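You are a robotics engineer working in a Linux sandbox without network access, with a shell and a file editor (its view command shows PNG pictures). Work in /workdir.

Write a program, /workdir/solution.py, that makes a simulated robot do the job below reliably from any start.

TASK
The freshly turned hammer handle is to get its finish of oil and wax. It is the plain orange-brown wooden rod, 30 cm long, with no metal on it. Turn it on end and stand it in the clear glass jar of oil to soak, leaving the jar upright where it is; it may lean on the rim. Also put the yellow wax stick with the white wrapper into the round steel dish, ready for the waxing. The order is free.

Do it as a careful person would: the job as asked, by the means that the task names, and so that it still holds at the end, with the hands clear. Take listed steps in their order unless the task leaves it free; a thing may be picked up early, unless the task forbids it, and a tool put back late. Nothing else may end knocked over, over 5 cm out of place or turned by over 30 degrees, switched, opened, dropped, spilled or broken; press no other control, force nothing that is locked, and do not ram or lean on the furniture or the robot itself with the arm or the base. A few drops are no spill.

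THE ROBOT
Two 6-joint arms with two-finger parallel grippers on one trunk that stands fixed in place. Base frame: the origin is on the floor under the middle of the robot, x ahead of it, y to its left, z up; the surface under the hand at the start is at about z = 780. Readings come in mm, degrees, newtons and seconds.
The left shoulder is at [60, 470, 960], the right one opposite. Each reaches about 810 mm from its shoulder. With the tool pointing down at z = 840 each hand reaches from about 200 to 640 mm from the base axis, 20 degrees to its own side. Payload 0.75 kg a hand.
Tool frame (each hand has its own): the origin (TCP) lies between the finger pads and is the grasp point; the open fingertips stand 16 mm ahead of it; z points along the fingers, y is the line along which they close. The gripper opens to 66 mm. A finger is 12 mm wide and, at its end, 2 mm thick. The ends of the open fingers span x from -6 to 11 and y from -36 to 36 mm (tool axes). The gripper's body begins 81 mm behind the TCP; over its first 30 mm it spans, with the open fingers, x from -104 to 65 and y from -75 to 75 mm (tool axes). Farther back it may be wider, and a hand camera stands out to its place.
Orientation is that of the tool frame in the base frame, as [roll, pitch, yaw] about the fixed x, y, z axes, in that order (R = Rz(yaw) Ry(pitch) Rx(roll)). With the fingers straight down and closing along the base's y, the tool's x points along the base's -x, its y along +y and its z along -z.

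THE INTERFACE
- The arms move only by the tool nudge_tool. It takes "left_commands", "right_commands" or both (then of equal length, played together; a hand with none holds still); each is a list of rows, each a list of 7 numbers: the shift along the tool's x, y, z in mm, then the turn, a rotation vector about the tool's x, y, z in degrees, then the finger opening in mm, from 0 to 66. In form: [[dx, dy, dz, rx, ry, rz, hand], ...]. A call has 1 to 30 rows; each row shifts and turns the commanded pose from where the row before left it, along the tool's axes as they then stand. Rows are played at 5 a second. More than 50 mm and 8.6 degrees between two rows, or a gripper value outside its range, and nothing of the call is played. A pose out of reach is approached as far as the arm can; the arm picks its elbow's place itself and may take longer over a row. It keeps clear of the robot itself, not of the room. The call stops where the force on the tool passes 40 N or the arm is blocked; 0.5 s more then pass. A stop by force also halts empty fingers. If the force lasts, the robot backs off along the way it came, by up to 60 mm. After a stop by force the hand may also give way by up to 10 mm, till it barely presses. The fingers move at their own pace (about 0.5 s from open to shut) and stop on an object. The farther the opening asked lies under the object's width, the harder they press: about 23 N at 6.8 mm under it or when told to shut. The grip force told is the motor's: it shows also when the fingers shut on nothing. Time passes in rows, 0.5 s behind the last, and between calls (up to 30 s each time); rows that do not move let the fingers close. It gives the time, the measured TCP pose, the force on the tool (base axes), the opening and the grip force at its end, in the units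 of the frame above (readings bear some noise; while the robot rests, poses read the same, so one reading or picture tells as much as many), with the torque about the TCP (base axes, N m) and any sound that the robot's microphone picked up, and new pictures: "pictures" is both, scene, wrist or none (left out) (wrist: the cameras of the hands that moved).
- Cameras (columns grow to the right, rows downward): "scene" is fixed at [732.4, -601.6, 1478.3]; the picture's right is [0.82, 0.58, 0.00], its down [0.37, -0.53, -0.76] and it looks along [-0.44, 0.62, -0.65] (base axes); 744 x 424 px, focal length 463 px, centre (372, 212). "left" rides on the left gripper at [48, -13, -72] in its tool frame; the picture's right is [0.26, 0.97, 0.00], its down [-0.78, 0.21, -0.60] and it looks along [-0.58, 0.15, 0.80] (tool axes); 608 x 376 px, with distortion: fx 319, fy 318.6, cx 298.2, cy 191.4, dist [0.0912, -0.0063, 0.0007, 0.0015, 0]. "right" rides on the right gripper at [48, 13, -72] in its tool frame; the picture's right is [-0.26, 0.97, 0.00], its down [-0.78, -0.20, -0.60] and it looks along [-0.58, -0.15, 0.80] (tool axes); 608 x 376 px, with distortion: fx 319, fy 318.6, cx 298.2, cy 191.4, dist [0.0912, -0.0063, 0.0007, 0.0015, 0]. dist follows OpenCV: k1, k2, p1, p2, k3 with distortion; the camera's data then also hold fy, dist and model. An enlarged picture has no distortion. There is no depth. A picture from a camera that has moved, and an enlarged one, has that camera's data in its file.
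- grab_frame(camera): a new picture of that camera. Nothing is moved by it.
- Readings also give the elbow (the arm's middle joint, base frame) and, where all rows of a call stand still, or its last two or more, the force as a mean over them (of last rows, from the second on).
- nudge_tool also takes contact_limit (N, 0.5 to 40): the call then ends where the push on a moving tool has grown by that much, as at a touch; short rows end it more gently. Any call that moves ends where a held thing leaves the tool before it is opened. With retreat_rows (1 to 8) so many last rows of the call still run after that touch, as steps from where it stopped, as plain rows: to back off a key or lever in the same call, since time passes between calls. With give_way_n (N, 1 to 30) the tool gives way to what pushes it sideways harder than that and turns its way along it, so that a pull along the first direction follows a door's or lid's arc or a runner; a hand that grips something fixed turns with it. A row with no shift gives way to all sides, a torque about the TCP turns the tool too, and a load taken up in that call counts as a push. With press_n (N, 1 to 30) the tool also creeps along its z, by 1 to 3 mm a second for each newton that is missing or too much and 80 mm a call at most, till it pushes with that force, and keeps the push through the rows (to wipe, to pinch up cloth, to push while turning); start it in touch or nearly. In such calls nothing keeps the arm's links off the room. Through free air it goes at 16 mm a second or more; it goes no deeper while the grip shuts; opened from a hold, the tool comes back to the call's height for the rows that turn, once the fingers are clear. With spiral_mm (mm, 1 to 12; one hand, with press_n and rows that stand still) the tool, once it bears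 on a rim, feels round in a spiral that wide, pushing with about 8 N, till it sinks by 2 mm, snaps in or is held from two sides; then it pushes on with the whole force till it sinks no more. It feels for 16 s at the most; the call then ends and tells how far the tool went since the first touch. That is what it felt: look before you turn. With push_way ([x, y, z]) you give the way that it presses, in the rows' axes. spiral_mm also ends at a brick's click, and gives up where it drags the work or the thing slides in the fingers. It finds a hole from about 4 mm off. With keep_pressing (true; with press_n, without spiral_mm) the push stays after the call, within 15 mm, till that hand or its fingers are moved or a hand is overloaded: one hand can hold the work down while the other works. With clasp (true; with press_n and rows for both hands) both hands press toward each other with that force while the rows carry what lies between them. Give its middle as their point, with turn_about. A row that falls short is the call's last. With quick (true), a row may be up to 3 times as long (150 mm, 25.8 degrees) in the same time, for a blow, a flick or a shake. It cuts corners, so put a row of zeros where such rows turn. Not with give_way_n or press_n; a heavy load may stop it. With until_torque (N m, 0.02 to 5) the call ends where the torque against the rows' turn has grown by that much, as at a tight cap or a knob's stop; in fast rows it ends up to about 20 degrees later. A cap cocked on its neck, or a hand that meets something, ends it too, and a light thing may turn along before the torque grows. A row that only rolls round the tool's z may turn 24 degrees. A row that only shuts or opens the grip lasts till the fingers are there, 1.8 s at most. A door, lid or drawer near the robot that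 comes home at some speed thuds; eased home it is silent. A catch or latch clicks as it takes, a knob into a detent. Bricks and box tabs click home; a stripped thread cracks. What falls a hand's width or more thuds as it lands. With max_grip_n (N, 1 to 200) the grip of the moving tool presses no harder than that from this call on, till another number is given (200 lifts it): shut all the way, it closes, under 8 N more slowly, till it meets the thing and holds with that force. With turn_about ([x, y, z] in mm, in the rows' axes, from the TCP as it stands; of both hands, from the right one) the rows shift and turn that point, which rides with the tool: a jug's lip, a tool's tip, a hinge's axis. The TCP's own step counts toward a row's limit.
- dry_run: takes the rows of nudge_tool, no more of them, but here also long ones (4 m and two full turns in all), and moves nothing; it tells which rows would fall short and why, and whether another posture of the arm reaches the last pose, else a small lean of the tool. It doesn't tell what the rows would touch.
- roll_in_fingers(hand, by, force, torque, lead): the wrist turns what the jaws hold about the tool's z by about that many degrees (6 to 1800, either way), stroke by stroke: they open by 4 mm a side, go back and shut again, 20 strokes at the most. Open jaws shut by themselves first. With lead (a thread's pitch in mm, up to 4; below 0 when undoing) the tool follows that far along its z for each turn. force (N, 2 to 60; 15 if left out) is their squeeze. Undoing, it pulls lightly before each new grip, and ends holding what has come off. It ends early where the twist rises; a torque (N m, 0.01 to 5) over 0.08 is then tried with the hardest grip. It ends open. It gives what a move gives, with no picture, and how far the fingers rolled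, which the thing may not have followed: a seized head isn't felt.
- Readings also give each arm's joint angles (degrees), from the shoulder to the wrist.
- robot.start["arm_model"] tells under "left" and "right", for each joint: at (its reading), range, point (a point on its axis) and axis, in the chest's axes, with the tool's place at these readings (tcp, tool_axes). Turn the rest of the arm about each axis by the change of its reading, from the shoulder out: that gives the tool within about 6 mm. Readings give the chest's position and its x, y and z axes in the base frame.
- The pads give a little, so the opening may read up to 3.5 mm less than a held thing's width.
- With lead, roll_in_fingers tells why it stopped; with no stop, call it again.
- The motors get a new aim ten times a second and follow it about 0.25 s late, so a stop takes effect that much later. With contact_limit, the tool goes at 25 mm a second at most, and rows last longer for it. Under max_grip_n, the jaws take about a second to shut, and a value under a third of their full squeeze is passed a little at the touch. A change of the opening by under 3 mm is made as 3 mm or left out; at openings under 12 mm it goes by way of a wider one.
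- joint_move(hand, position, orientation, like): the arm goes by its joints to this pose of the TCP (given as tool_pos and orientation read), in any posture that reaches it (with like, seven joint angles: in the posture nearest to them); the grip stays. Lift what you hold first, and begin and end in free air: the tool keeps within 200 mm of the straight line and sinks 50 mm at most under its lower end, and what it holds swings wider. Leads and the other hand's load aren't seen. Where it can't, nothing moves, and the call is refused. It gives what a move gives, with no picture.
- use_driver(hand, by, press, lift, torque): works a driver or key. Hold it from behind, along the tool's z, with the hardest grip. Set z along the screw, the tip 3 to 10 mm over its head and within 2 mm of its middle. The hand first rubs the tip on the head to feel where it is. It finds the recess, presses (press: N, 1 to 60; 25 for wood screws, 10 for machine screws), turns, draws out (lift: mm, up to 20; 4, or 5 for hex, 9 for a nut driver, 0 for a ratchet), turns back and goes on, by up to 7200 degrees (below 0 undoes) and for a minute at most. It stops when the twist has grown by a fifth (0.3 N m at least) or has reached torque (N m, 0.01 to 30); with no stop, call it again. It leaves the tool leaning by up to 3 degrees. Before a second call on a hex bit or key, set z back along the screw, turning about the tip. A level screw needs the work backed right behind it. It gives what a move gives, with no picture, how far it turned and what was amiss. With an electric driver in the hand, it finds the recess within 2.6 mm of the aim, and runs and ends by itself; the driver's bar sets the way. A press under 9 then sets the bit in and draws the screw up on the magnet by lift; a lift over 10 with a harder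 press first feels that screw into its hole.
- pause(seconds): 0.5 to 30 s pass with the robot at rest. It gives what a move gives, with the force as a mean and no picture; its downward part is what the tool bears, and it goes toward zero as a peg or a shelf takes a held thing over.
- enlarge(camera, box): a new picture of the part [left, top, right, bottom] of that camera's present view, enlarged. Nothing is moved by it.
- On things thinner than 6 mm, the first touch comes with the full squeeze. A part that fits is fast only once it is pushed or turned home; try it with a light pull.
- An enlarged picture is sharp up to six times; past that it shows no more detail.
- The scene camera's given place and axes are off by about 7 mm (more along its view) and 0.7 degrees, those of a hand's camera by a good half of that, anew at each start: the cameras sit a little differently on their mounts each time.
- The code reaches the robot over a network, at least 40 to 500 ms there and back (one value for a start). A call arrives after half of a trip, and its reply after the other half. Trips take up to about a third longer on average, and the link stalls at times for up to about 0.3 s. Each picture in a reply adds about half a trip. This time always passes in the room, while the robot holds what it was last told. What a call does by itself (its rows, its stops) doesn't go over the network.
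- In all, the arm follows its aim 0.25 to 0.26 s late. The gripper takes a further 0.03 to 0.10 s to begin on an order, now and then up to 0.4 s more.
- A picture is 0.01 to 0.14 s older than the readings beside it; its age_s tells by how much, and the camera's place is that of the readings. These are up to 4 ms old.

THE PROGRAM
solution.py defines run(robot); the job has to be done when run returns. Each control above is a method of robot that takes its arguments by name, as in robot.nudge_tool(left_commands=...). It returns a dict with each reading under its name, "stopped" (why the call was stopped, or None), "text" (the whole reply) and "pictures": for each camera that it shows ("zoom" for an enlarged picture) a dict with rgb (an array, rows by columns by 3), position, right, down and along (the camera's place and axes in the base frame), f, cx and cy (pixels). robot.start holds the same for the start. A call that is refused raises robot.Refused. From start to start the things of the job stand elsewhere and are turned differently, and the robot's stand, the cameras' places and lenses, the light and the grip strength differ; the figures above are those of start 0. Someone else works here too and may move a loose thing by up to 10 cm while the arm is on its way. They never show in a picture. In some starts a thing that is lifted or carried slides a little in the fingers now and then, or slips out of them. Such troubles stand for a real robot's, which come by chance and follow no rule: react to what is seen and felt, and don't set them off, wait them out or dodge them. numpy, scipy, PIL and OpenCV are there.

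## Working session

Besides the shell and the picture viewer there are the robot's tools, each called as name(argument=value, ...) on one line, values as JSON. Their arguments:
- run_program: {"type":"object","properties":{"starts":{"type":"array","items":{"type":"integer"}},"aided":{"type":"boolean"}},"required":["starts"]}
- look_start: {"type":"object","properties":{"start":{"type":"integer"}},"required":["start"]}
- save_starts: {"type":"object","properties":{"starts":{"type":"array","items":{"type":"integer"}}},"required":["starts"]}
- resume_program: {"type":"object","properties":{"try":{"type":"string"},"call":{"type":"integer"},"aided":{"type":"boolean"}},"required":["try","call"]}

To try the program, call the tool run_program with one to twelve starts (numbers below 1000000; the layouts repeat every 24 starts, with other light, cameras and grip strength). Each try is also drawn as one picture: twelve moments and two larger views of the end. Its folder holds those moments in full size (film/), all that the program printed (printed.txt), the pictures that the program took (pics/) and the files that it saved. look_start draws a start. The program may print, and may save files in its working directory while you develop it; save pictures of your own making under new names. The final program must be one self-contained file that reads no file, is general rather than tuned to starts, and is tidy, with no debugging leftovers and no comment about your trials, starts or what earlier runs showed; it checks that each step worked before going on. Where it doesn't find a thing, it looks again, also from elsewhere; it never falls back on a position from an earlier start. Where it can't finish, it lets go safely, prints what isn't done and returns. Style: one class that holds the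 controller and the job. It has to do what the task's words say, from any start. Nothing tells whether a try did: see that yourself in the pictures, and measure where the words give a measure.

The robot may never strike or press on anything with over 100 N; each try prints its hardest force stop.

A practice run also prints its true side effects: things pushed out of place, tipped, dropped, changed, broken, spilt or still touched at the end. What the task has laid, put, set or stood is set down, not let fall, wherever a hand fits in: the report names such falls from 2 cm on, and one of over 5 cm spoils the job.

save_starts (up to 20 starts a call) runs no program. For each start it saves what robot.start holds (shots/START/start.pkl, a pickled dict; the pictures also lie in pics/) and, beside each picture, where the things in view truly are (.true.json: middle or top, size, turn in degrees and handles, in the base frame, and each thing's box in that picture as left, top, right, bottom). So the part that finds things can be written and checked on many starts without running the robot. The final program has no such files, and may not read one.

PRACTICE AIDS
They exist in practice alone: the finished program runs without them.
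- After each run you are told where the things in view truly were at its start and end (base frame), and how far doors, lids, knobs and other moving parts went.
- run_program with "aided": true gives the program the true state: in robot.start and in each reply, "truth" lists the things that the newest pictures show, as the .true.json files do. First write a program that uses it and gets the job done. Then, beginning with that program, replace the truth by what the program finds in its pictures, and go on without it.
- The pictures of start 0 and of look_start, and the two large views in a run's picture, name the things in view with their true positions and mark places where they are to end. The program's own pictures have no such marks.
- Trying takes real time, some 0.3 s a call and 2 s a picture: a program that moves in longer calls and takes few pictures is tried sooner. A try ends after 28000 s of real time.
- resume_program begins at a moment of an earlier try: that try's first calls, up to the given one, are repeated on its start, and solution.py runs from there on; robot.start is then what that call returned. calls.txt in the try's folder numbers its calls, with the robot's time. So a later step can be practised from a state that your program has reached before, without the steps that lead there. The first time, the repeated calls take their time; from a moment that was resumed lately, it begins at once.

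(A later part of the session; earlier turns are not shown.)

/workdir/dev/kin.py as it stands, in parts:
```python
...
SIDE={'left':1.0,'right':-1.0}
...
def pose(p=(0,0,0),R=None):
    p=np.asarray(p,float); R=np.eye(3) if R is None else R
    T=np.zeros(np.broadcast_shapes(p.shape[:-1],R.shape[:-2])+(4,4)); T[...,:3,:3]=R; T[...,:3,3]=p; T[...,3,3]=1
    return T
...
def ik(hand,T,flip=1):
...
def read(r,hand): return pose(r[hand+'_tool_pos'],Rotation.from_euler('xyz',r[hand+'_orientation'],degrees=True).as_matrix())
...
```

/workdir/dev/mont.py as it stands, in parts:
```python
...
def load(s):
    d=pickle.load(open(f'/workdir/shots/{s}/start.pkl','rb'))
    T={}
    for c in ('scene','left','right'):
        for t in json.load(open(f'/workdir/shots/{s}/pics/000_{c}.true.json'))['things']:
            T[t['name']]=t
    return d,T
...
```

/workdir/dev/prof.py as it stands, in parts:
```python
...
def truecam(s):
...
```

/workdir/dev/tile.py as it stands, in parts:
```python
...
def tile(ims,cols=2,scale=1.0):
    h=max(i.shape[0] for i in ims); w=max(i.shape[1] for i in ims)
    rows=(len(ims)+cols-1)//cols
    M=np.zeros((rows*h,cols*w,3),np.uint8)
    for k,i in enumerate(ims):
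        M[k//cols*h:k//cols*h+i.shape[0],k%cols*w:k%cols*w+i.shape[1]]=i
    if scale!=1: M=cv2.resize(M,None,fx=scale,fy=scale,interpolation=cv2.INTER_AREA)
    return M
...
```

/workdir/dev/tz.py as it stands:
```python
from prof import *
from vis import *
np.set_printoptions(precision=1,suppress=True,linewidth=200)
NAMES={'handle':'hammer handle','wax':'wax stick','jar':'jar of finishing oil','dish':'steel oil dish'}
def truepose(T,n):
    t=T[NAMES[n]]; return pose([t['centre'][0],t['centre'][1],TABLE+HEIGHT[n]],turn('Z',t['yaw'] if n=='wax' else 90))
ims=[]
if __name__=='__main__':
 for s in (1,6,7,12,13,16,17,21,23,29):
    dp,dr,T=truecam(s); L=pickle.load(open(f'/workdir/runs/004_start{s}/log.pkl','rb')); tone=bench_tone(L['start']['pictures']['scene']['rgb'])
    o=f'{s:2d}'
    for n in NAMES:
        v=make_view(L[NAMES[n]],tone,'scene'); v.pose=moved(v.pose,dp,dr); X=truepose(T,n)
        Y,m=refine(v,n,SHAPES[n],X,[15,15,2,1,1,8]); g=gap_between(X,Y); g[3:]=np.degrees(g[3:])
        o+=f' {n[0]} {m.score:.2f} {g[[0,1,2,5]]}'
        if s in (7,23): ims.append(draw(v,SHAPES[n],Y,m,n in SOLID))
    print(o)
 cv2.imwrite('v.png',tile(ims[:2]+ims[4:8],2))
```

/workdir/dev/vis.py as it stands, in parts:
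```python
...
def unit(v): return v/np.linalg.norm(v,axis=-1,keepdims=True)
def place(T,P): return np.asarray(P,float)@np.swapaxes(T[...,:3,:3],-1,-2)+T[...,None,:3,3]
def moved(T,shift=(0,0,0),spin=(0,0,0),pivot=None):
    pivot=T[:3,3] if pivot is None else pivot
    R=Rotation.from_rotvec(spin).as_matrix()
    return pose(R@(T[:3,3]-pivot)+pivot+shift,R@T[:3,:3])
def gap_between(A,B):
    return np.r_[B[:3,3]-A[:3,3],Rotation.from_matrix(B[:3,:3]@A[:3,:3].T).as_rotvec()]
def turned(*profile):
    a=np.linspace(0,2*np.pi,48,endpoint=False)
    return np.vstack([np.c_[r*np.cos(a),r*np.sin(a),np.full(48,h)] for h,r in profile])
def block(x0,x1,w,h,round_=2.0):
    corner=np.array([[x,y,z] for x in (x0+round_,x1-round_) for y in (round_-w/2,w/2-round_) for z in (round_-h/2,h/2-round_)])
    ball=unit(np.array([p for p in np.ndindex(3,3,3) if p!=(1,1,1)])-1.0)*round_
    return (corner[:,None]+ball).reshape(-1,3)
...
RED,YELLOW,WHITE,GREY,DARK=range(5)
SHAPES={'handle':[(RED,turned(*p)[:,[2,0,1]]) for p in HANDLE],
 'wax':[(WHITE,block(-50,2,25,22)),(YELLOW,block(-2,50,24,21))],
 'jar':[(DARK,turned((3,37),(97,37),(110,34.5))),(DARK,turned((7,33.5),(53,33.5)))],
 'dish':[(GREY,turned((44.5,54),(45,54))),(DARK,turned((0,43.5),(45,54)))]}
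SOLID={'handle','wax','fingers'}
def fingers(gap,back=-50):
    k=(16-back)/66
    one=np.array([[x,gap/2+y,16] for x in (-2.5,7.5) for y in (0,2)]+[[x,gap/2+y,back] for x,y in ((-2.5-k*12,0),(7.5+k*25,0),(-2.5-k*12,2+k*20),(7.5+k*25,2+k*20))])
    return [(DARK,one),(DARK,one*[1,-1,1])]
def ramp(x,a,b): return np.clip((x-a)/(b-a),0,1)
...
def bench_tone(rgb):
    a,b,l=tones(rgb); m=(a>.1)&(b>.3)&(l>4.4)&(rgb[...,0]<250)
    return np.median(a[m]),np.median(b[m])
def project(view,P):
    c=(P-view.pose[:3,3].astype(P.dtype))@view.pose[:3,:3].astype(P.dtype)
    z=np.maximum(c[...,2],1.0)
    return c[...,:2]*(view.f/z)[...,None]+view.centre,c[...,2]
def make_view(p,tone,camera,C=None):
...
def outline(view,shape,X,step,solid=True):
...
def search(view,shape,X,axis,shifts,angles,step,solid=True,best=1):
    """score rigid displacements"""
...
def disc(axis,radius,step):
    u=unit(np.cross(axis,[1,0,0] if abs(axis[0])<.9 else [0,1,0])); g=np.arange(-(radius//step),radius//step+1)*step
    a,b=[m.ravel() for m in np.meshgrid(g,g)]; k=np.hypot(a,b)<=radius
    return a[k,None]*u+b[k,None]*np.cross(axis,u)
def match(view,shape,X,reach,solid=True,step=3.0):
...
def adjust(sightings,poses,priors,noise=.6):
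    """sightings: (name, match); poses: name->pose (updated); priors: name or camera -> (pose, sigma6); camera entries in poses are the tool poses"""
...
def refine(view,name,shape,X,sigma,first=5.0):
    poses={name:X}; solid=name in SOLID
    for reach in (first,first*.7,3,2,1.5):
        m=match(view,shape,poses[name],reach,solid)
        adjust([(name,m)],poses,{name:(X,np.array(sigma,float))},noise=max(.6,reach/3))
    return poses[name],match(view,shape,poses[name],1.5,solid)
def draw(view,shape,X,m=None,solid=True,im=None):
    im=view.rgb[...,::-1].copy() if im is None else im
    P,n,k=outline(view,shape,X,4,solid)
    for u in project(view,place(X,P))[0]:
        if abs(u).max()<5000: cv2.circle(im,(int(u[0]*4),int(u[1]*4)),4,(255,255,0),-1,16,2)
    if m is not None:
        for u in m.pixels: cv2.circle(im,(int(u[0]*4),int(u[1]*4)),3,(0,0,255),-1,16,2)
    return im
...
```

View /workdir/dev/v.png

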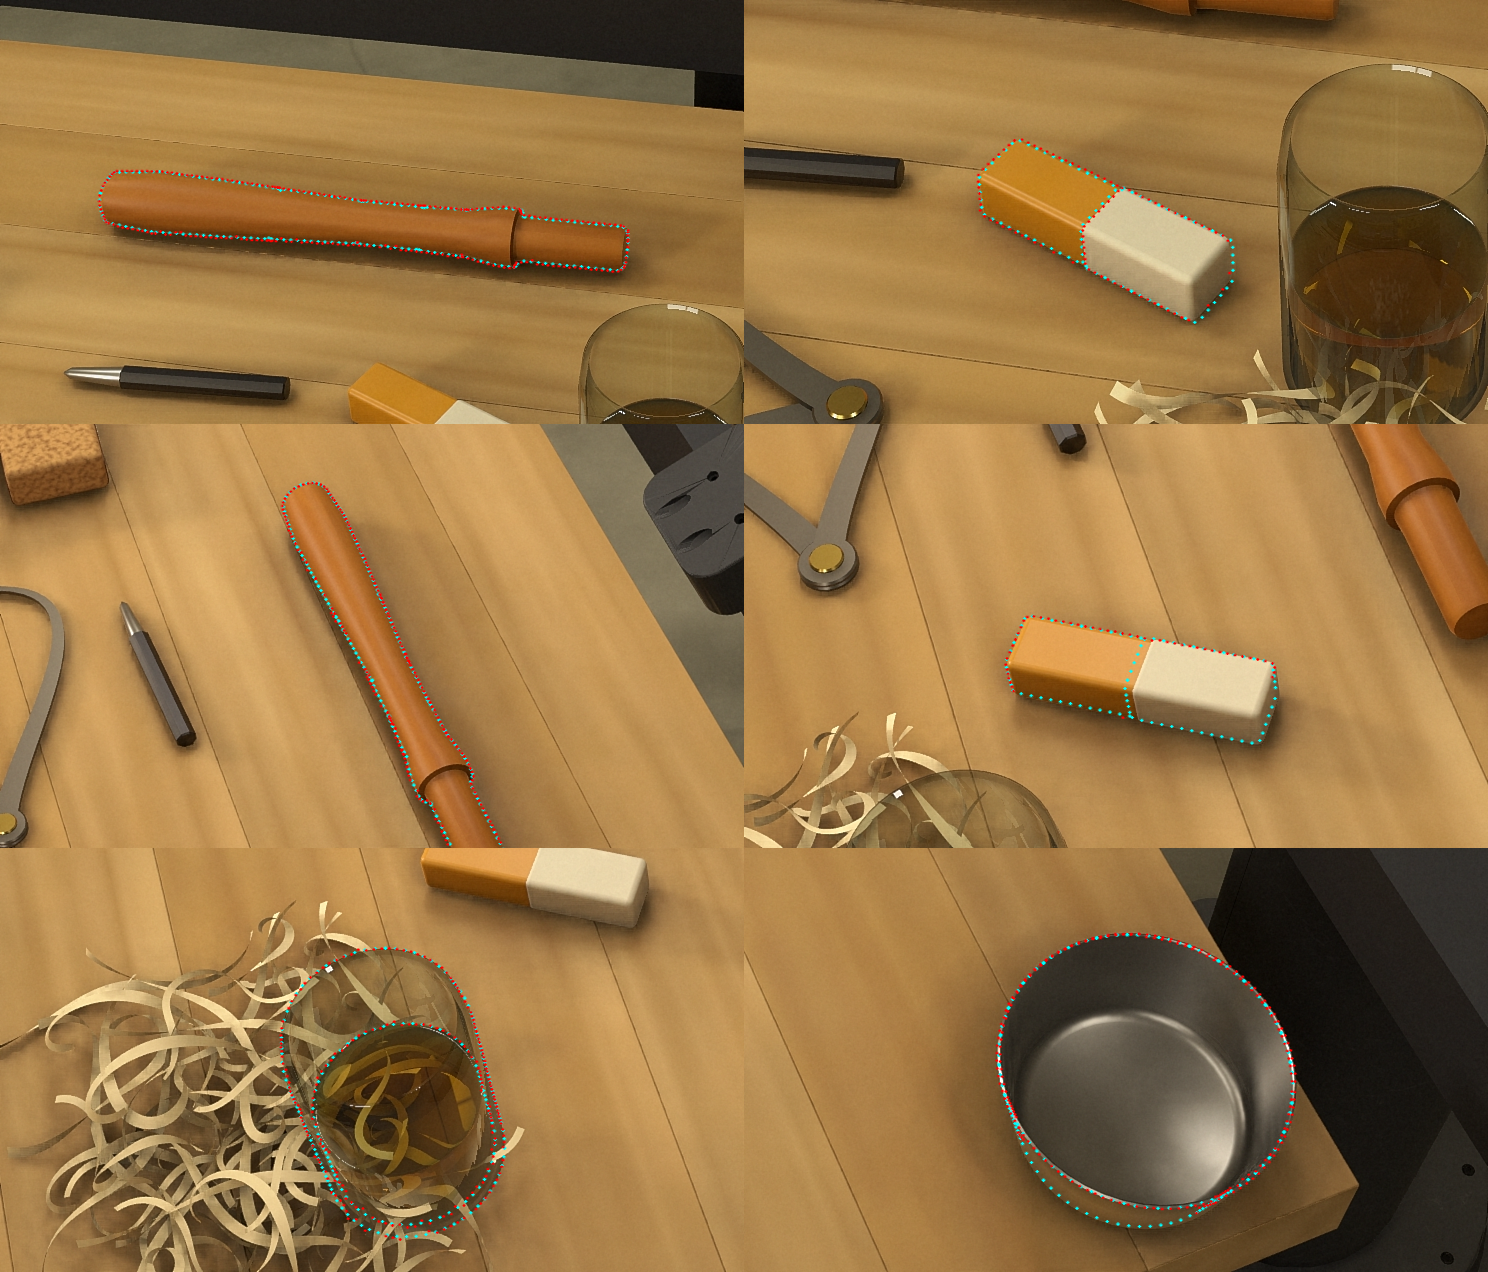

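```bash
cd /workdir/dev; sed -i "s/'wax':\[(WHITE,block(-50,2,25,22)),(YELLOW,block(-2,50,24,21))\]/'wax':[(WHITE,block(-50,0,25,22)),(YELLOW,block(0,50,24,21))]/" vis.py; cat > t.py <<'E'
from tz import *
import vis
data=[]
for s in (1,6,7,12,13,16,17,21,23,29):
    dp,dr,T=truecam(s); L=pickle.load(open(f'/workdir/runs/004_start{s}/log.pkl','rb')); tone=bench_tone(L['start']['pictures']['scene']['rgb'])
    V={}
    for n in NAMES:
        v=make_view(L[NAMES[n]],tone,'scene'); v.pose=moved(v.pose,dp,dr); V[n]=(v,truepose(T,n))
    data.append(V)
def mk(n,x):
    if n=='jar': return [(DARK,turned((x[0],x[1]),(x[2],x[1]),(110,x[3]))),(DARK,turned((x[4],x[5]),(x[6],x[5])))]
    if n=='dish': return [(GREY,turned((x[0]-.3,x[1]),(x[0],x[1]))),(DARK,turned((0,x[2]),(x[0],x[1])))]
    if n=='wax': return [(WHITE,block(-x[0],x[1],x[2],x[3],x[4])),(YELLOW,block(x[1],x[5],x[6],x[7],x[4]))]
def cost(n,x):
    sh=mk(n,x); c=0
    for V in data:
        v,X=V[n]; poses={n:X}
        for reach in (2,1.5):
            m=match(v,sh,poses[n],reach,n in SOLID); adjust([(n,m)],poses,{n:(X,np.array([15,15,.01,.01,.01,5]))})
        V[n]=(v,poses[n])
        m=match(v,sh,poses[n],1.5,n in SOLID,step=1.5); uv,z=project(v,place(poses[n],m.points)); r=((m.pixels-uv)*m.normals).sum(1)*z/v.f
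        c+=(m.weight*np.exp(-r*r/.32)).sum()/len(outline(v,sh,poses[n],1.5,n in SOLID)[0])
    return c/len(data)
for n,x in (('jar',[3,37,97,34.5,7,33.5,53]),('dish',[45,54,43.5]),('wax',[50,0,25,22,2,50,24,21])):
    x=np.array(x,float); best=cost(n,x); print(n,best)
    for h in (1,1,.5,.5,.25):
        for i in range(len(x)):
            for sg in (1,-1):
                y=x.copy(); y[i]+=sg*h*(2 if (n=='jar' and i in (0,2,4)) else 1); c=cost(n,y)
                if c>best: best,x=c,y; break
    print(n,best,x.tolist())
R=[]
for V in data:
    v,X=V['handle']; Y,m=refine(v,'handle',SHAPES['handle'],X,[15,15,.01,1,1,8]); uv,z=project(v,place(Y,m.points)); R.append(np.c_[m.points[:,0],((m.pixels-uv)*m.normals).sum(1)*z/v.f])
R=np.vstack(R)
print([(t,round(np.median(R[abs(R[:,0]-t)<5,1]),2)) for t in range(-150,151,10)])
E
time python3 t.py
```

```text
jar 0.5841365014116355
jar 0.6531329692434713 [2.0, 37.0, 95.0, 34.5, 10.0, 34.25, 51.75]
dish 0.35941225406673727
dish 0.5875077332752887 [44.75, 54.75, 46.0]
wax 0.4394095314829903
wax 0.7382424191110412 [51.0, -1.75, 25.5, 22.25, 2.0, 50.0, 26.0, 21.0]
[(-150, np.float64(0.08)), (-140, np.float64(0.35)), (-130, np.float64(0.36)), (-120, np.float64(0.13)), (-110, np.float64(0.18)), (-100, np.float64(0.23)), (-90, np.float64(0.28)), (-80, np.float64(0.34)), (-70, np.float64(0.27)), (-60, np.float64(0.28)), (-50, np.float64(0.38)), (-40, np.float64(0.2)), (-30, np.float64(0.31)), (-20, np.float64(0.23)), (-10, np.float64(0.23)), (0, np.float64(0.41)), (10, np.float64(0.39)), (20, np.float64(0.33)), (30, np.float64(0.39)), (40, np.float64(0.34)), (50, np.float64(0.22)), (60, np.float64(0.22)), (70, np.float64(0.25)), (80, np.float64(0.45)), (90, np.float64(-0.03)), (100, np.float64(0.41)), (110, np.float64(0.32)), (120, np.float64(0.43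)), (130, np.float64(0.4)), (140, np.float64(0.43)), (150, np.float64(0.19))]
real	0m16.995s
user	0m16.734s
sys	0m0.441s
```

```bash
cd /workdir/dev; python3 - <<'E'
s=open('vis.py').read()
s=s.replace("[(WHITE,block(-50,0,25,22)),(YELLOW,block(0,50,24,21))]","[(WHITE,block(-50.3,-1.5,25.2,22)),(YELLOW,block(-1.5,50,25.2,21.4))]")
s=s.replace("turned((3,37),(97,37),(110,34.5))),(DARK,turned((7,33.5),(53,33.5)))","turned((2,37),(95,37),(110,34.5))),(DARK,turned((10,34),(52,34)))")
s=s.replace("turned((44.5,54),(45,54))),(DARK,turned((0,43.5),(45,54)))","turned((44.5,54.6),(45,54.6))),(DARK,turned((0,45.5),(45,54.6)))")
open('vis.py','w').write(s)
E
cat > th.py <<'E'
from tz import *
def undist(p):
    K=np.array([[p['f'],0,p['cx']-.5],[0,p['fy'],p['cy']-.5],[0,0,1]]); K2=K.copy(); K2[1,1]=p['f']
    return dict(p,rgb=cv2.undistort(p['rgb'],K,np.array(p['dist']),None,K2))
def mask_fingers(v,X,gap,grow=8):
    for _,c in fingers(gap):
        uv,z=project(v,place(X,c)); h=cv2.convexHull(uv.astype(np.int32))
        cv2.fillConvexPoly(v.clear,h,0); cv2.polylines(v.clear,[h],True,0,int(grow*v.f/320))
def calib(p,tone,h,X):
    v=make_view(p,tone,h); sh=fingers(66,-12)
    ax=unit(X[:3,3]-v.pose[:3,3])
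    sc,Y=search(v,sh,X,ax,disc(ax,12,1.5),[0.],1.5)[0]
    Y,m=refine(v,'fingers',sh,Y,[5,5,5,.4,.4,.4],3)
    return v,Y,m,sh
if __name__=='__main__':
  ims=[]
  for s in (7,3,12):
    d,T=load(s); L=[l for l in pickle.load(open(f'/workdir/runs/005_start{s}/log.pkl','rb')) if l[0]=='v']
    for _,h,r in L:
        p=undist(r['pictures'][h]); tone=bench_tone(d['pictures'][h]['rgb']); X=read(r,h)
        v,Y,m,sh=calib(p,tone,h,X); v.mount=np.linalg.inv(Y)@v.pose
        im=draw(v,sh,Y,m); mask_fingers(v,Y,66)
        o=f'{s} {h[0]} fing {m.score:.2f} {(np.linalg.inv(X)@Y)[:3,3]} '
        poses={h:X}; v.pose=X@v.mount; S=[]
        for n in NAMES:
            Z=truepose(T,n); poses[n]=Z; ax=unit(Z[:3,3]-v.pose[:3,3])
            sc,Z2=search(v,SHAPES[n],Z,ax,disc(ax,45,3),np.arange(-8,9,2.),3,n in SOLID)[0]
            Z2,m=refine(v,n,SHAPES[n],Z2,[15,15,15,4,4,4])
            if m.seen>.3: o+=f'{n[0]}{sc:.2f}/{m.score:.2f} '
            if m.score>.5: S.append((n,m)); draw(v,SHAPES[n],Z2,m,n in SOLID,im)
        if S:
            for noise in (20,10,4,2,1,.6): adjust(S,poses,{h:(X,np.array([10,10,10,5,5,5.]))},noise)
            g=gap_between(X,poses[h]); g[3:]=np.degrees(g[3:]); o+=f' err {g} tool {X[:3,:3].T@g[3:]} dq {ik(h,poses[h])[0]-ik(h,X)[0]}'
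        print(o)
        if s==7 and S: ims.append(im)
  cv2.imwrite('v.png',tile(ims[:6],2))
E
python3 th.py
```

```text
7 r fing 0.60 [6.  0.1 0.1] h0.72/0.88 w0.63/0.87  err [  1.5   1.6 -19.    0.4  -3.1   0.3] tool [-0.3 -3.1 -0.2] dq [ 1.   0.2  3.6 -2.  -6.3  1.6]
7 r fing 0.43 [ 0.7  0.3 -2.4] h0.86/0.97 w0.40/0.54 j0.46/0.37 d0.20/0.19  err [-3.7  7.5 -5.8 -2.3 -2.4  0.4] tool [ 2.4  2.3 -0.4] dq [ 2.9  0.1  1.1 -3.6 -2.   4.2]
7 r fing 0.47 [ 2.3 -4.1 -0.5] h0.81/0.99 w0.22/0.18  err [  0.   -3.9 -15.4  -2.8  -0.4   0.2] tool [-0.4 -2.8 -0.2] dq [ 0.7  1.6  0.5 -2.5 -0.5  1.3]
7 r fing 0.46 [4.6 0.3 0.7] w0.54/0.75 j0.71/0.57  err [ 1.2  4.2 -6.6 -1.2 -0.4  2. ] tool [ 0.1  0.6 -2.3] dq [ 0.7  1.4 -0.7 -1.  -0.4 -0.9]
7 r fing 0.57 [ 4.8 -0.9  4. ] j0.58/0.58 d0.20/0.16  err [ -1.2   3.5 -14.7  -0.9  -2.1   2.7] tool [-1.2 -0.8 -3.2] dq [ -0.2   2.5   1.3   9.7   4.2 -13.4]
7 r fing 0.41 [ 1.9 -2.4 -1.3] w0.00/0.00 j0.47/0.38 
7 l fing 0.57 [ 1.8 -3.9 -5.3] w0.52/0.61 j0.70/0.65 d0.73/0.75  err [ 0.8  2.7  4.  -1.8  3.8 -0.5] tool [3.9 1.5 0.6] dq [-2.2  0.8 -1.8  3.8  2.9 -3.8]
7 l fing 0.59 [ 0.6 -2.3 -1.4] w0.16/0.25 j0.66/0.58  err [ 5.3 -1.3 -1.  -2.2 -1.   2.7] tool [-1.8 -2.3 -2.2] dq [   0.7    1.1    0.5 -338.6    3.5  341.3]
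7 l fing 0.53 [ 1.7 -4.1 -4.9] h0.58/0.87 w0.48/0.54 j0.74/0.69  err [-2.5  9.5 -4.2 -1.7  0.5 -1.3] tool [ 1.8 -1.2  0.5] dq [-1.3 -2.1  4.6  3.7 -3.  -4.2]
3 r fing 0.61 [ 1.6  0.3 -5. ] h0.80/0.87 w0.37/0.54  err [ 7.3 -6.4 -6.2  1.1  0.1  1.7] tool [-1.1  0.1 -1.7] dq [-1.7 -0.   1.3  0.8 -2.  -3.7]
3 r fing 0.42 [-0.1  1.6 -1.2] h0.82/0.96 w0.02/0.00 d0.46/0.54  err [ -6.6  -0.7 -10.6  -0.3  -3.1   1.3] tool [ 3.1  0.3 -1.3] dq [ 1.5 -1.5  4.5 -2.3 -5.3  1.2]
3 r fing 0.65 [ 1.4  1.5 -5.6] h0.85/0.98  err [ 1.5 -3.1 -9.3 -3.5 -1.3  0.8] tool [-1.3 -3.5 -0.7] dq [ 1.   1.5 -0.6 -3.4  0.8  1.1]
3 r fing 0.54 [ 0.5 -1.9 -2.4] w0.39/0.51 j0.54/0.47  err [-4.5 -1.8  5.4 -1.8  2.4  0.1] tool [-0.4  3.   0.1] dq [ 0.2 -0.  -2.1 -1.1  5.1  1.3]
3 r fing 0.54 [ 5.3 -1.6  5.1] w0.12/0.24 j0.68/0.58  err [ 4.6  8.7 -8.1 -1.8 -1.9  1.6] tool [ 0.1 -0.1 -3.1] dq [ 0.4  2.4 -1.5 -3.7  1.   0.9]
3 r fing 0.41 [-1.5  6.7  0.6] w0.09/0.23 j0.46/0.39 
3 l fing 0.65 [ 1.8 -3.7 -2. ] h0.35/0.33 w0.29/0.37 j0.65/0.38 d0.68/0.61  err [ 1.9 -0.4  3.3  0.3 -1.2  2.3] tool [-1.  -0.6 -2.3] dq [ 0.4 -0.2 -0.4 -1.2  0.2  3.1]
3 l fing 0.69 [-1.2 -0.5  3. ] w0.38/0.26 j0.69/0.62  err [ 3.4 -0.3 -3.8 -1.4  2.8  1.6] tool [ 0.2  1.  -3.3] dq [-0.2  1.1 -0.9 -2.7 -0.1  5.7]
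3 l fing 0.64 [ 2.1 -3.6 -2.2] h0.37/0.54 w0.35/0.46 j0.64/0.69  err [-6.4 -0.4 -6.5 -0.5 -2.2  3.1] tool [-3.  -1.5 -1.9] dq [ 1.5 -2.1  5.2 -2.9 -5.9  4.5]
12 r fing 0.55 [ 0.5  3.9 -0.9] h0.81/0.89 w0.49/0.60  err [  3.1  -0.6 -10.1   1.8  -0.9  -7. ] tool [-2.1 -0.7  7. ] dq [-0.7 -0.3  2.5  0.8 -4.2  6. ]
12 r fing 0.52 [ 0.2  2.1 -1.8] h0.81/0.98 j0.84/0.59  err [ 1.4 10.1 -9.3 -0.3 -0.2 -7.8] tool [0.2 0.2 7.8] dq [ 1.1  1.9 -1.  -0.3 -1.   9. ]
12 r fing 0.52 [ 2.   3.3 -1.6] h0.76/0.96  err [ -0.6   0.2 -10.5  -1.6  -0.7  -7.8] tool [-0.6 -1.5  7.9] dq [ 0.6  1.1  0.2 -1.5 -0.5  8.9]
12 r fing 0.56 [-0.4  2.7 -0.7] w0.59/0.72  err [-1.2  1.3  1.2  1.3  2.4 -6. ] tool [0.4 0.7 6.6] dq [ 0.5  0.  -0.5 -1.4  0.8  8.2]
12 r fing 0.52 [7.5 5.9 8.2] w0.57/0.74 j0.59/0.61  err [ 0.1 10.8 -5.2  2.8  4.5 -3.2] tool [0.  1.2 6.1] dq [ 1.4  2.1 -1.9 10.7 -0.2 -3.7]
12 r fing 0.50 [-0.1  3.   0.2] w0.60/0.72 j0.42/0.32  err [ 6.6  7.1  2.4  5.9  2.  -2.1] tool [-0.2  0.9  6.5] dq [-1.   0.4 -2.1  0.8 -1.3  4.3]
12 l fing 0.46 [-1.4 -3.   0.8] w0.36/0.45 j0.80/0.63 d0.71/0.70  err [ 2.9 -3.2 -7.8  0.1  1.   5.5] tool [ 0.7  0.7 -5.5] dq [-0.2  1.8 -0.7  0.7 -0.3  5. ]
12 l fing 0.62 [-0.1  2.1 -2.2] h0.15/0.26 w0.26/0.30 j0.69/0.50  err [ 3.8 -4.2 -2.4 -1.6  0.5  2. ] tool [-1.  -0.6 -2.3] dq [ 0.8  1.5 -0.4  8.8  2.1 -5.9]
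12 l fing 0.52 [-1.1 -3.5 -0.5] w0.40/0.37 j0.28/0.31 
```

View /workdir/dev/v.png

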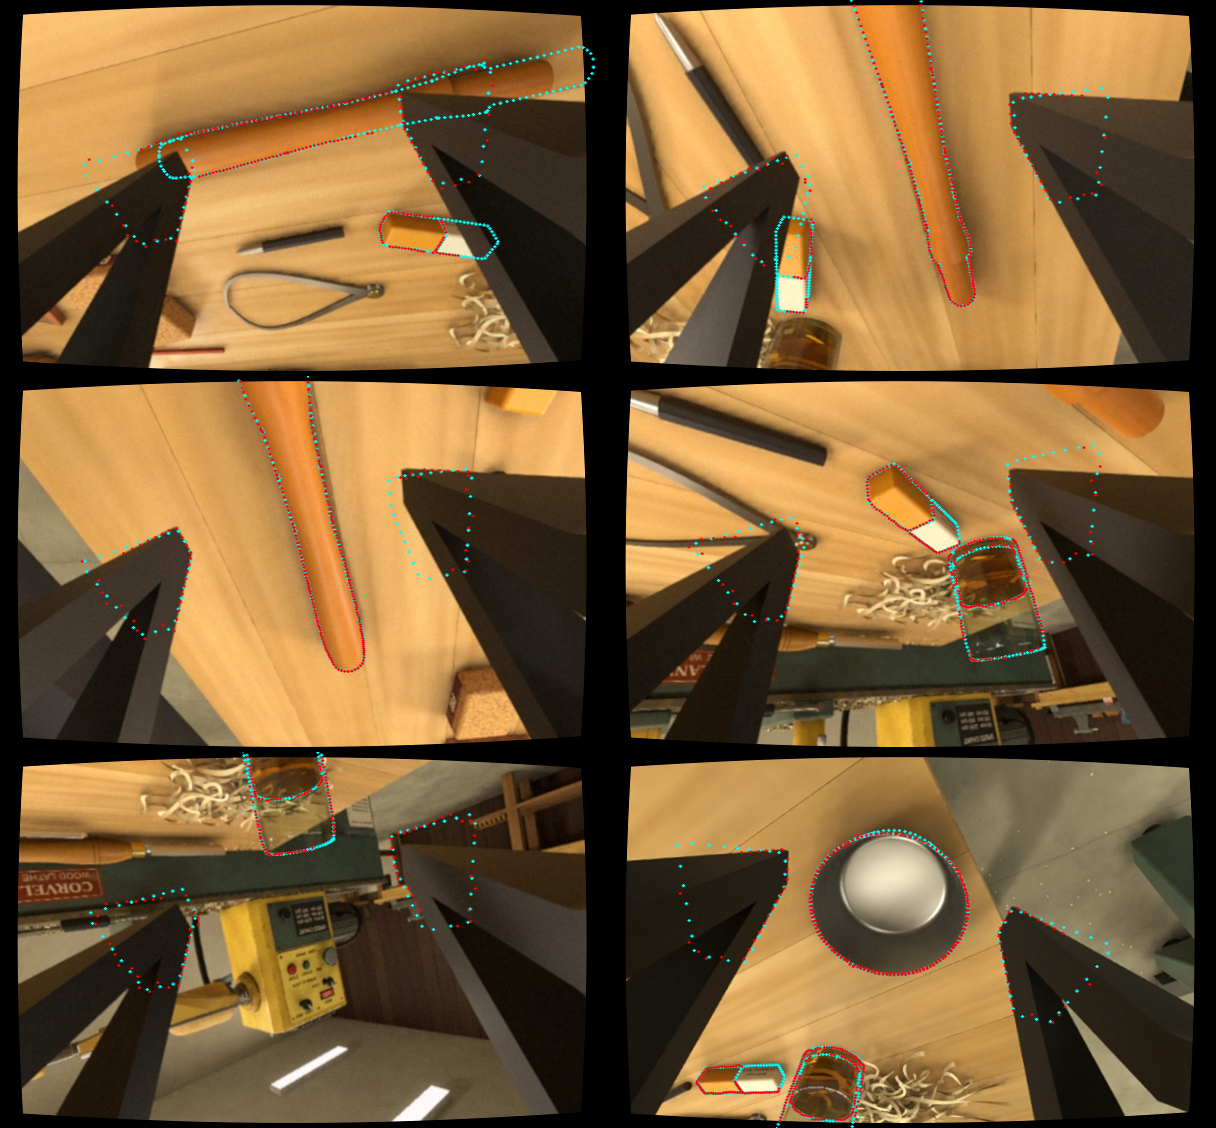

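```bash
cd /workdir/dev; cat > tf.py <<'E'
from th import *
import vis
def fing(x,gap=66,back=-50):
    k=(16-back)
    one=np.array([[a,gap/2+y,16] for a,y in ((x[0],0),(x[1],0),(x[0],x[2]),(x[1],x[2]))]+[[a,gap/2+y,back] for a,y in ((x[0]-k*x[3],0),(x[1]+k*x[4],0),(x[0]-k*x[3],x[2]+k*x[5]),(x[1]+k*x[4],x[2]+k*x[5]))])
    return [(RED,one),(RED,one*[1,-1,1])]
orig=vis.outline
def cut(view,shape,X,step,solid=True):
    P,n,k=orig(view,shape,X,min(step,1.5),solid); m=P[:,2]>-14; return P[m],n[m],k[m]
vis.outline=cut
data=[]
for s in range(30):
    d,T=load(s)
    for h in SIDE:
        p=undist(d['pictures'][h]); v=make_view(p,bench_tone(p['rgb']),h); v.maps=ramp(v.maps[...,[DARK]]*.25,.3,1.0); X=read(d,h)
        data.append([v,X,X])
x=np.array([-2.5,7.5,2,.18,.38,.05])
def fit(x,coarse):
    sh=fing(x); c=0
    for D in data:
        v,X,Y=D
        if coarse:
            ax=unit(X[:3,3]-v.pose[:3,3]); sc,Y=max((search(v,sh,moved(X,ax*dz),ax,disc(ax,10,1.5),[0.],1.5)[0] for dz in (-6,0,6)),key=lambda f:f[0])
        poses={'f':Y}
        for reach in ((3,2,1.5) if coarse else (1.5,)):
            m=match(v,sh,poses['f'],reach); adjust([('f',m)],poses,{'f':(X,np.array([4,4,4,.4,.4,.4]))},.3)
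        D[2]=Y=poses['f']; m=match(v,sh,Y,1.5); uv,z=project(v,place(Y,m.points)); r=((m.pixels-uv)*m.normals).sum(1)*z/v.f
        c+=(m.weight*np.exp(-r*r/.2)).sum()/len(cut(v,sh,Y,3)[0])-.002*np.sum((Y[:3,3]-X[:3,3])**2)/9
    return c/len(data)
best=fit(x,True); print(best)
for h in (2,2,1,1,.5,.5,.25):
    best=fit(x,True)
    for i in range(6):
        for sg in (1,-1):
            y=x.copy(); y[i]+=sg*h*(.5 if i<3 else .04); c=fit(y,False)
            if c>best: best,x=c,y; break
    print(best,x.tolist())
fit(x,True)
E=np.array([(np.linalg.inv(X)@Y)[:3,3] for v,X,Y in data]); print(np.median(E[::2],0),np.median(E[1::2],0),E.std(0))
print(np.round([match(v,fing(x),Y,1.5).score for v,X,Y in data],2).tolist())
vis.outline=orig
cv2.imwrite('v.png',tile([draw(v,fing(x),Y) for v,X,Y in data[:4]],2))
E
time python3 tf.py
```

```text
Traceback (most recent call last):
  File "/workdir/dev/tf.py", line 30, in <module>
    best=fit(x,True); print(best)
  File "/workdir/dev/tf.py", line 23, in fit
    ax=unit(X[:3,3]-v.pose[:3,3]); sc,Y=max((search(v,sh,moved(X,ax*dz),ax,disc(ax,10,1.5),[0.],1.5)[0] for dz in (-6,0,6)),key=lambda f:f[0])
                                        ~~~^^^^^^^^^^^^^^^^^^^^^^^^^^^^^^^^^^^^^^^^^^^^^^^^^^^^^^^^^^^^^^^^^^^^^^^^^^^^^^^^^^^^^^^^^^^^^^^^^^^
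  File "/workdir/dev/tf.py", line 23, in <genexpr>
    ax=unit(X[:3,3]-v.pose[:3,3]); sc,Y=max((search(v,sh,moved(X,ax*dz),ax,disc(ax,10,1.5),[0.],1.5)[0] for dz in (-6,0,6)),key=lambda f:f[0])
                                             ~~~~~~^^^^^^^^^^^^^^^^^^^^^^^^^^^^^^^^^^^^^^^^^^^^^^^^^
  File "/workdir/dev/vis.py", line 82, in search
    maps=np.pad(maps,((1,1),(1,1),(0,0)),constant_values=np.nan)
ValueError: operands could not be broadcast together with remapped shapes [original->remapped]: (3,2)  and requested shape (2,2)

real	0m1.991s
user	0m1.694s
sys	0m0.589s
```

View /workdir/dev/v.png

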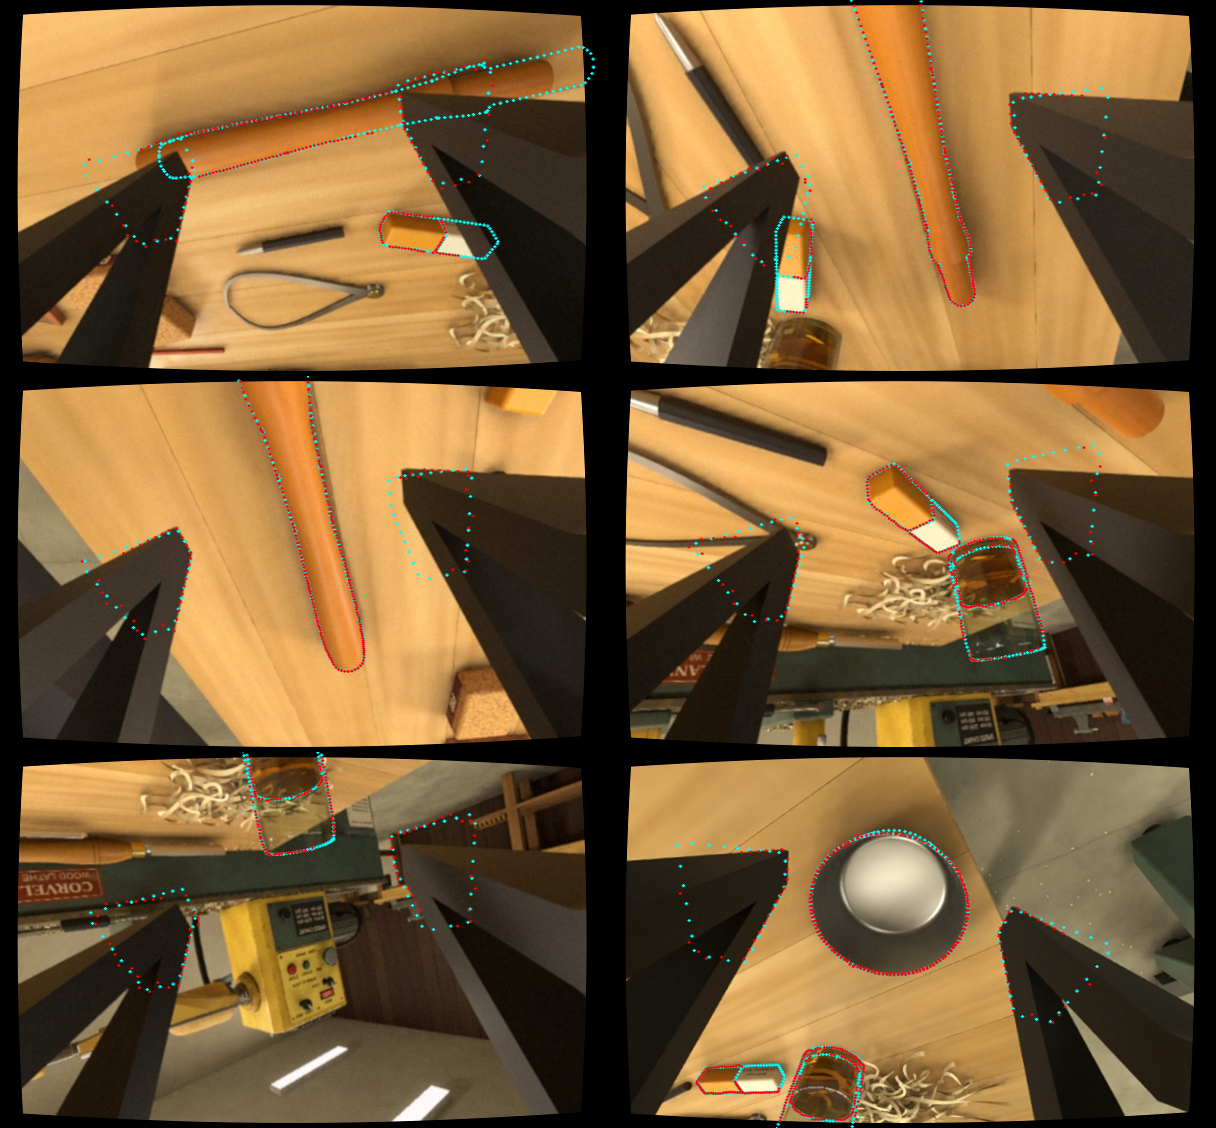

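```bash
cd /workdir/dev; sed -i 's/v.maps\[...,\[DARK\]\]/v.maps[...,[DARK,DARK]]/' tf.py; time python3 tf.py
```

```text
0.5521922194731085
0.6822014848916421 [-1.5, 7.5, 1.0, 0.18, 0.38, -0.03]
0.7044315108977646 [-1.5, 7.5, 2.0, 0.18, 0.38, -0.03]
0.7440964212777034 [-1.5, 7.5, 2.0, 0.18, 0.34, 0.010000000000000002]
0.7710995638760733 [-2.0, 7.5, 1.5, 0.18, 0.34, 0.010000000000000002]
0.7699005427952631 [-2.0, 7.5, 1.25, 0.18, 0.34, 0.030000000000000002]
0.7709860698816567 [-2.0, 7.5, 1.5, 0.18, 0.34, 0.010000000000000002]
0.7745193563501894 [-2.125, 7.375, 1.625, 0.18, 0.33, 0.020000000000000004]
[ 1.6 -1.5  0.5] [ 0.3  0.4 -0.1] [3.8 2.7 3.6]
[0.86, 1.0, 0.95, 0.99, 0.82, 0.96, 0.82, 1.0, 0.74, 1.0, 0.89, 0.98, 0.97, 0.96, 0.95, 0.97, 0.88, 0.99, 0.87, 0.98, 1.0, 0.99, 0.96, 0.99, 0.92, 0.9, 0.84, 1.0, 0.74, 1.0, 0.99, 0.99, 0.85, 0.99, 0.91, 1.0, 0.83, 0.97, 0.67, 0.89, 0.85, 0.94, 0.82, 1.0, 0.89, 1.0, 0.84, 1.0, 0.87, 1.0, 0.88, 1.0, 0.95, 1.0, 0.98, 0.68, 0.87, 0.94, 0.98, 0.99]
real	0m24.725s
user	0m24.636s
sys	0m0.364s
```

```bash
cd /workdir/dev; cat > t.py <<'E'
from tz import *
def back(s,uv,z):
    d,T=load(s); p=d['pictures']['scene']; v=make_view(p,(0.25,.5),'scene'); dp,dr,_=truecam(s); v.pose=moved(v.pose,dp,dr)
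    r=v.pose[:3,:3]@np.r_[(np.array(uv)-v.centre)/v.f,1]; return v.pose[:3,3]+r*(z-v.pose[2,3])/r[2]
print(back(12,(107,175),833),back(12,(613,145),833),back(12,(135,82),833),back(12,(355,78),833))
print(back(12,(489,185),780),back(0,(718,298),780),back(21,(825-744,554-424),780),back(5,(1197-744,1029-848),780))
H=np.array([(-150,9),(-146,14.5),(-120,17),(-80,15.6),(-50,14.2),(0,11.8),(35,11.9),(60,12.8),(80,15.6),(90,15.8),(90.01,11.9),(150,11.9)])
t=np.arange(-150,150,.1); r=np.interp(t,*H.T); print((t*r*r).sum()/(r*r).sum(), np.pi*(r*r).sum()*.1/1000)
E
python3 t.py
```

```text
[ 174.4 -597.   833. ] [176.4 601.  833. ] [-233.1 -633.9  833. ] [-197.8   -5.   833. ]
[233.7 283.2 780. ] [950.  227.4 780. ] [ 229.8 -968.   780. ] [237.1 279.7 780. ]
-15.679384894948617 177.61994696323654
```

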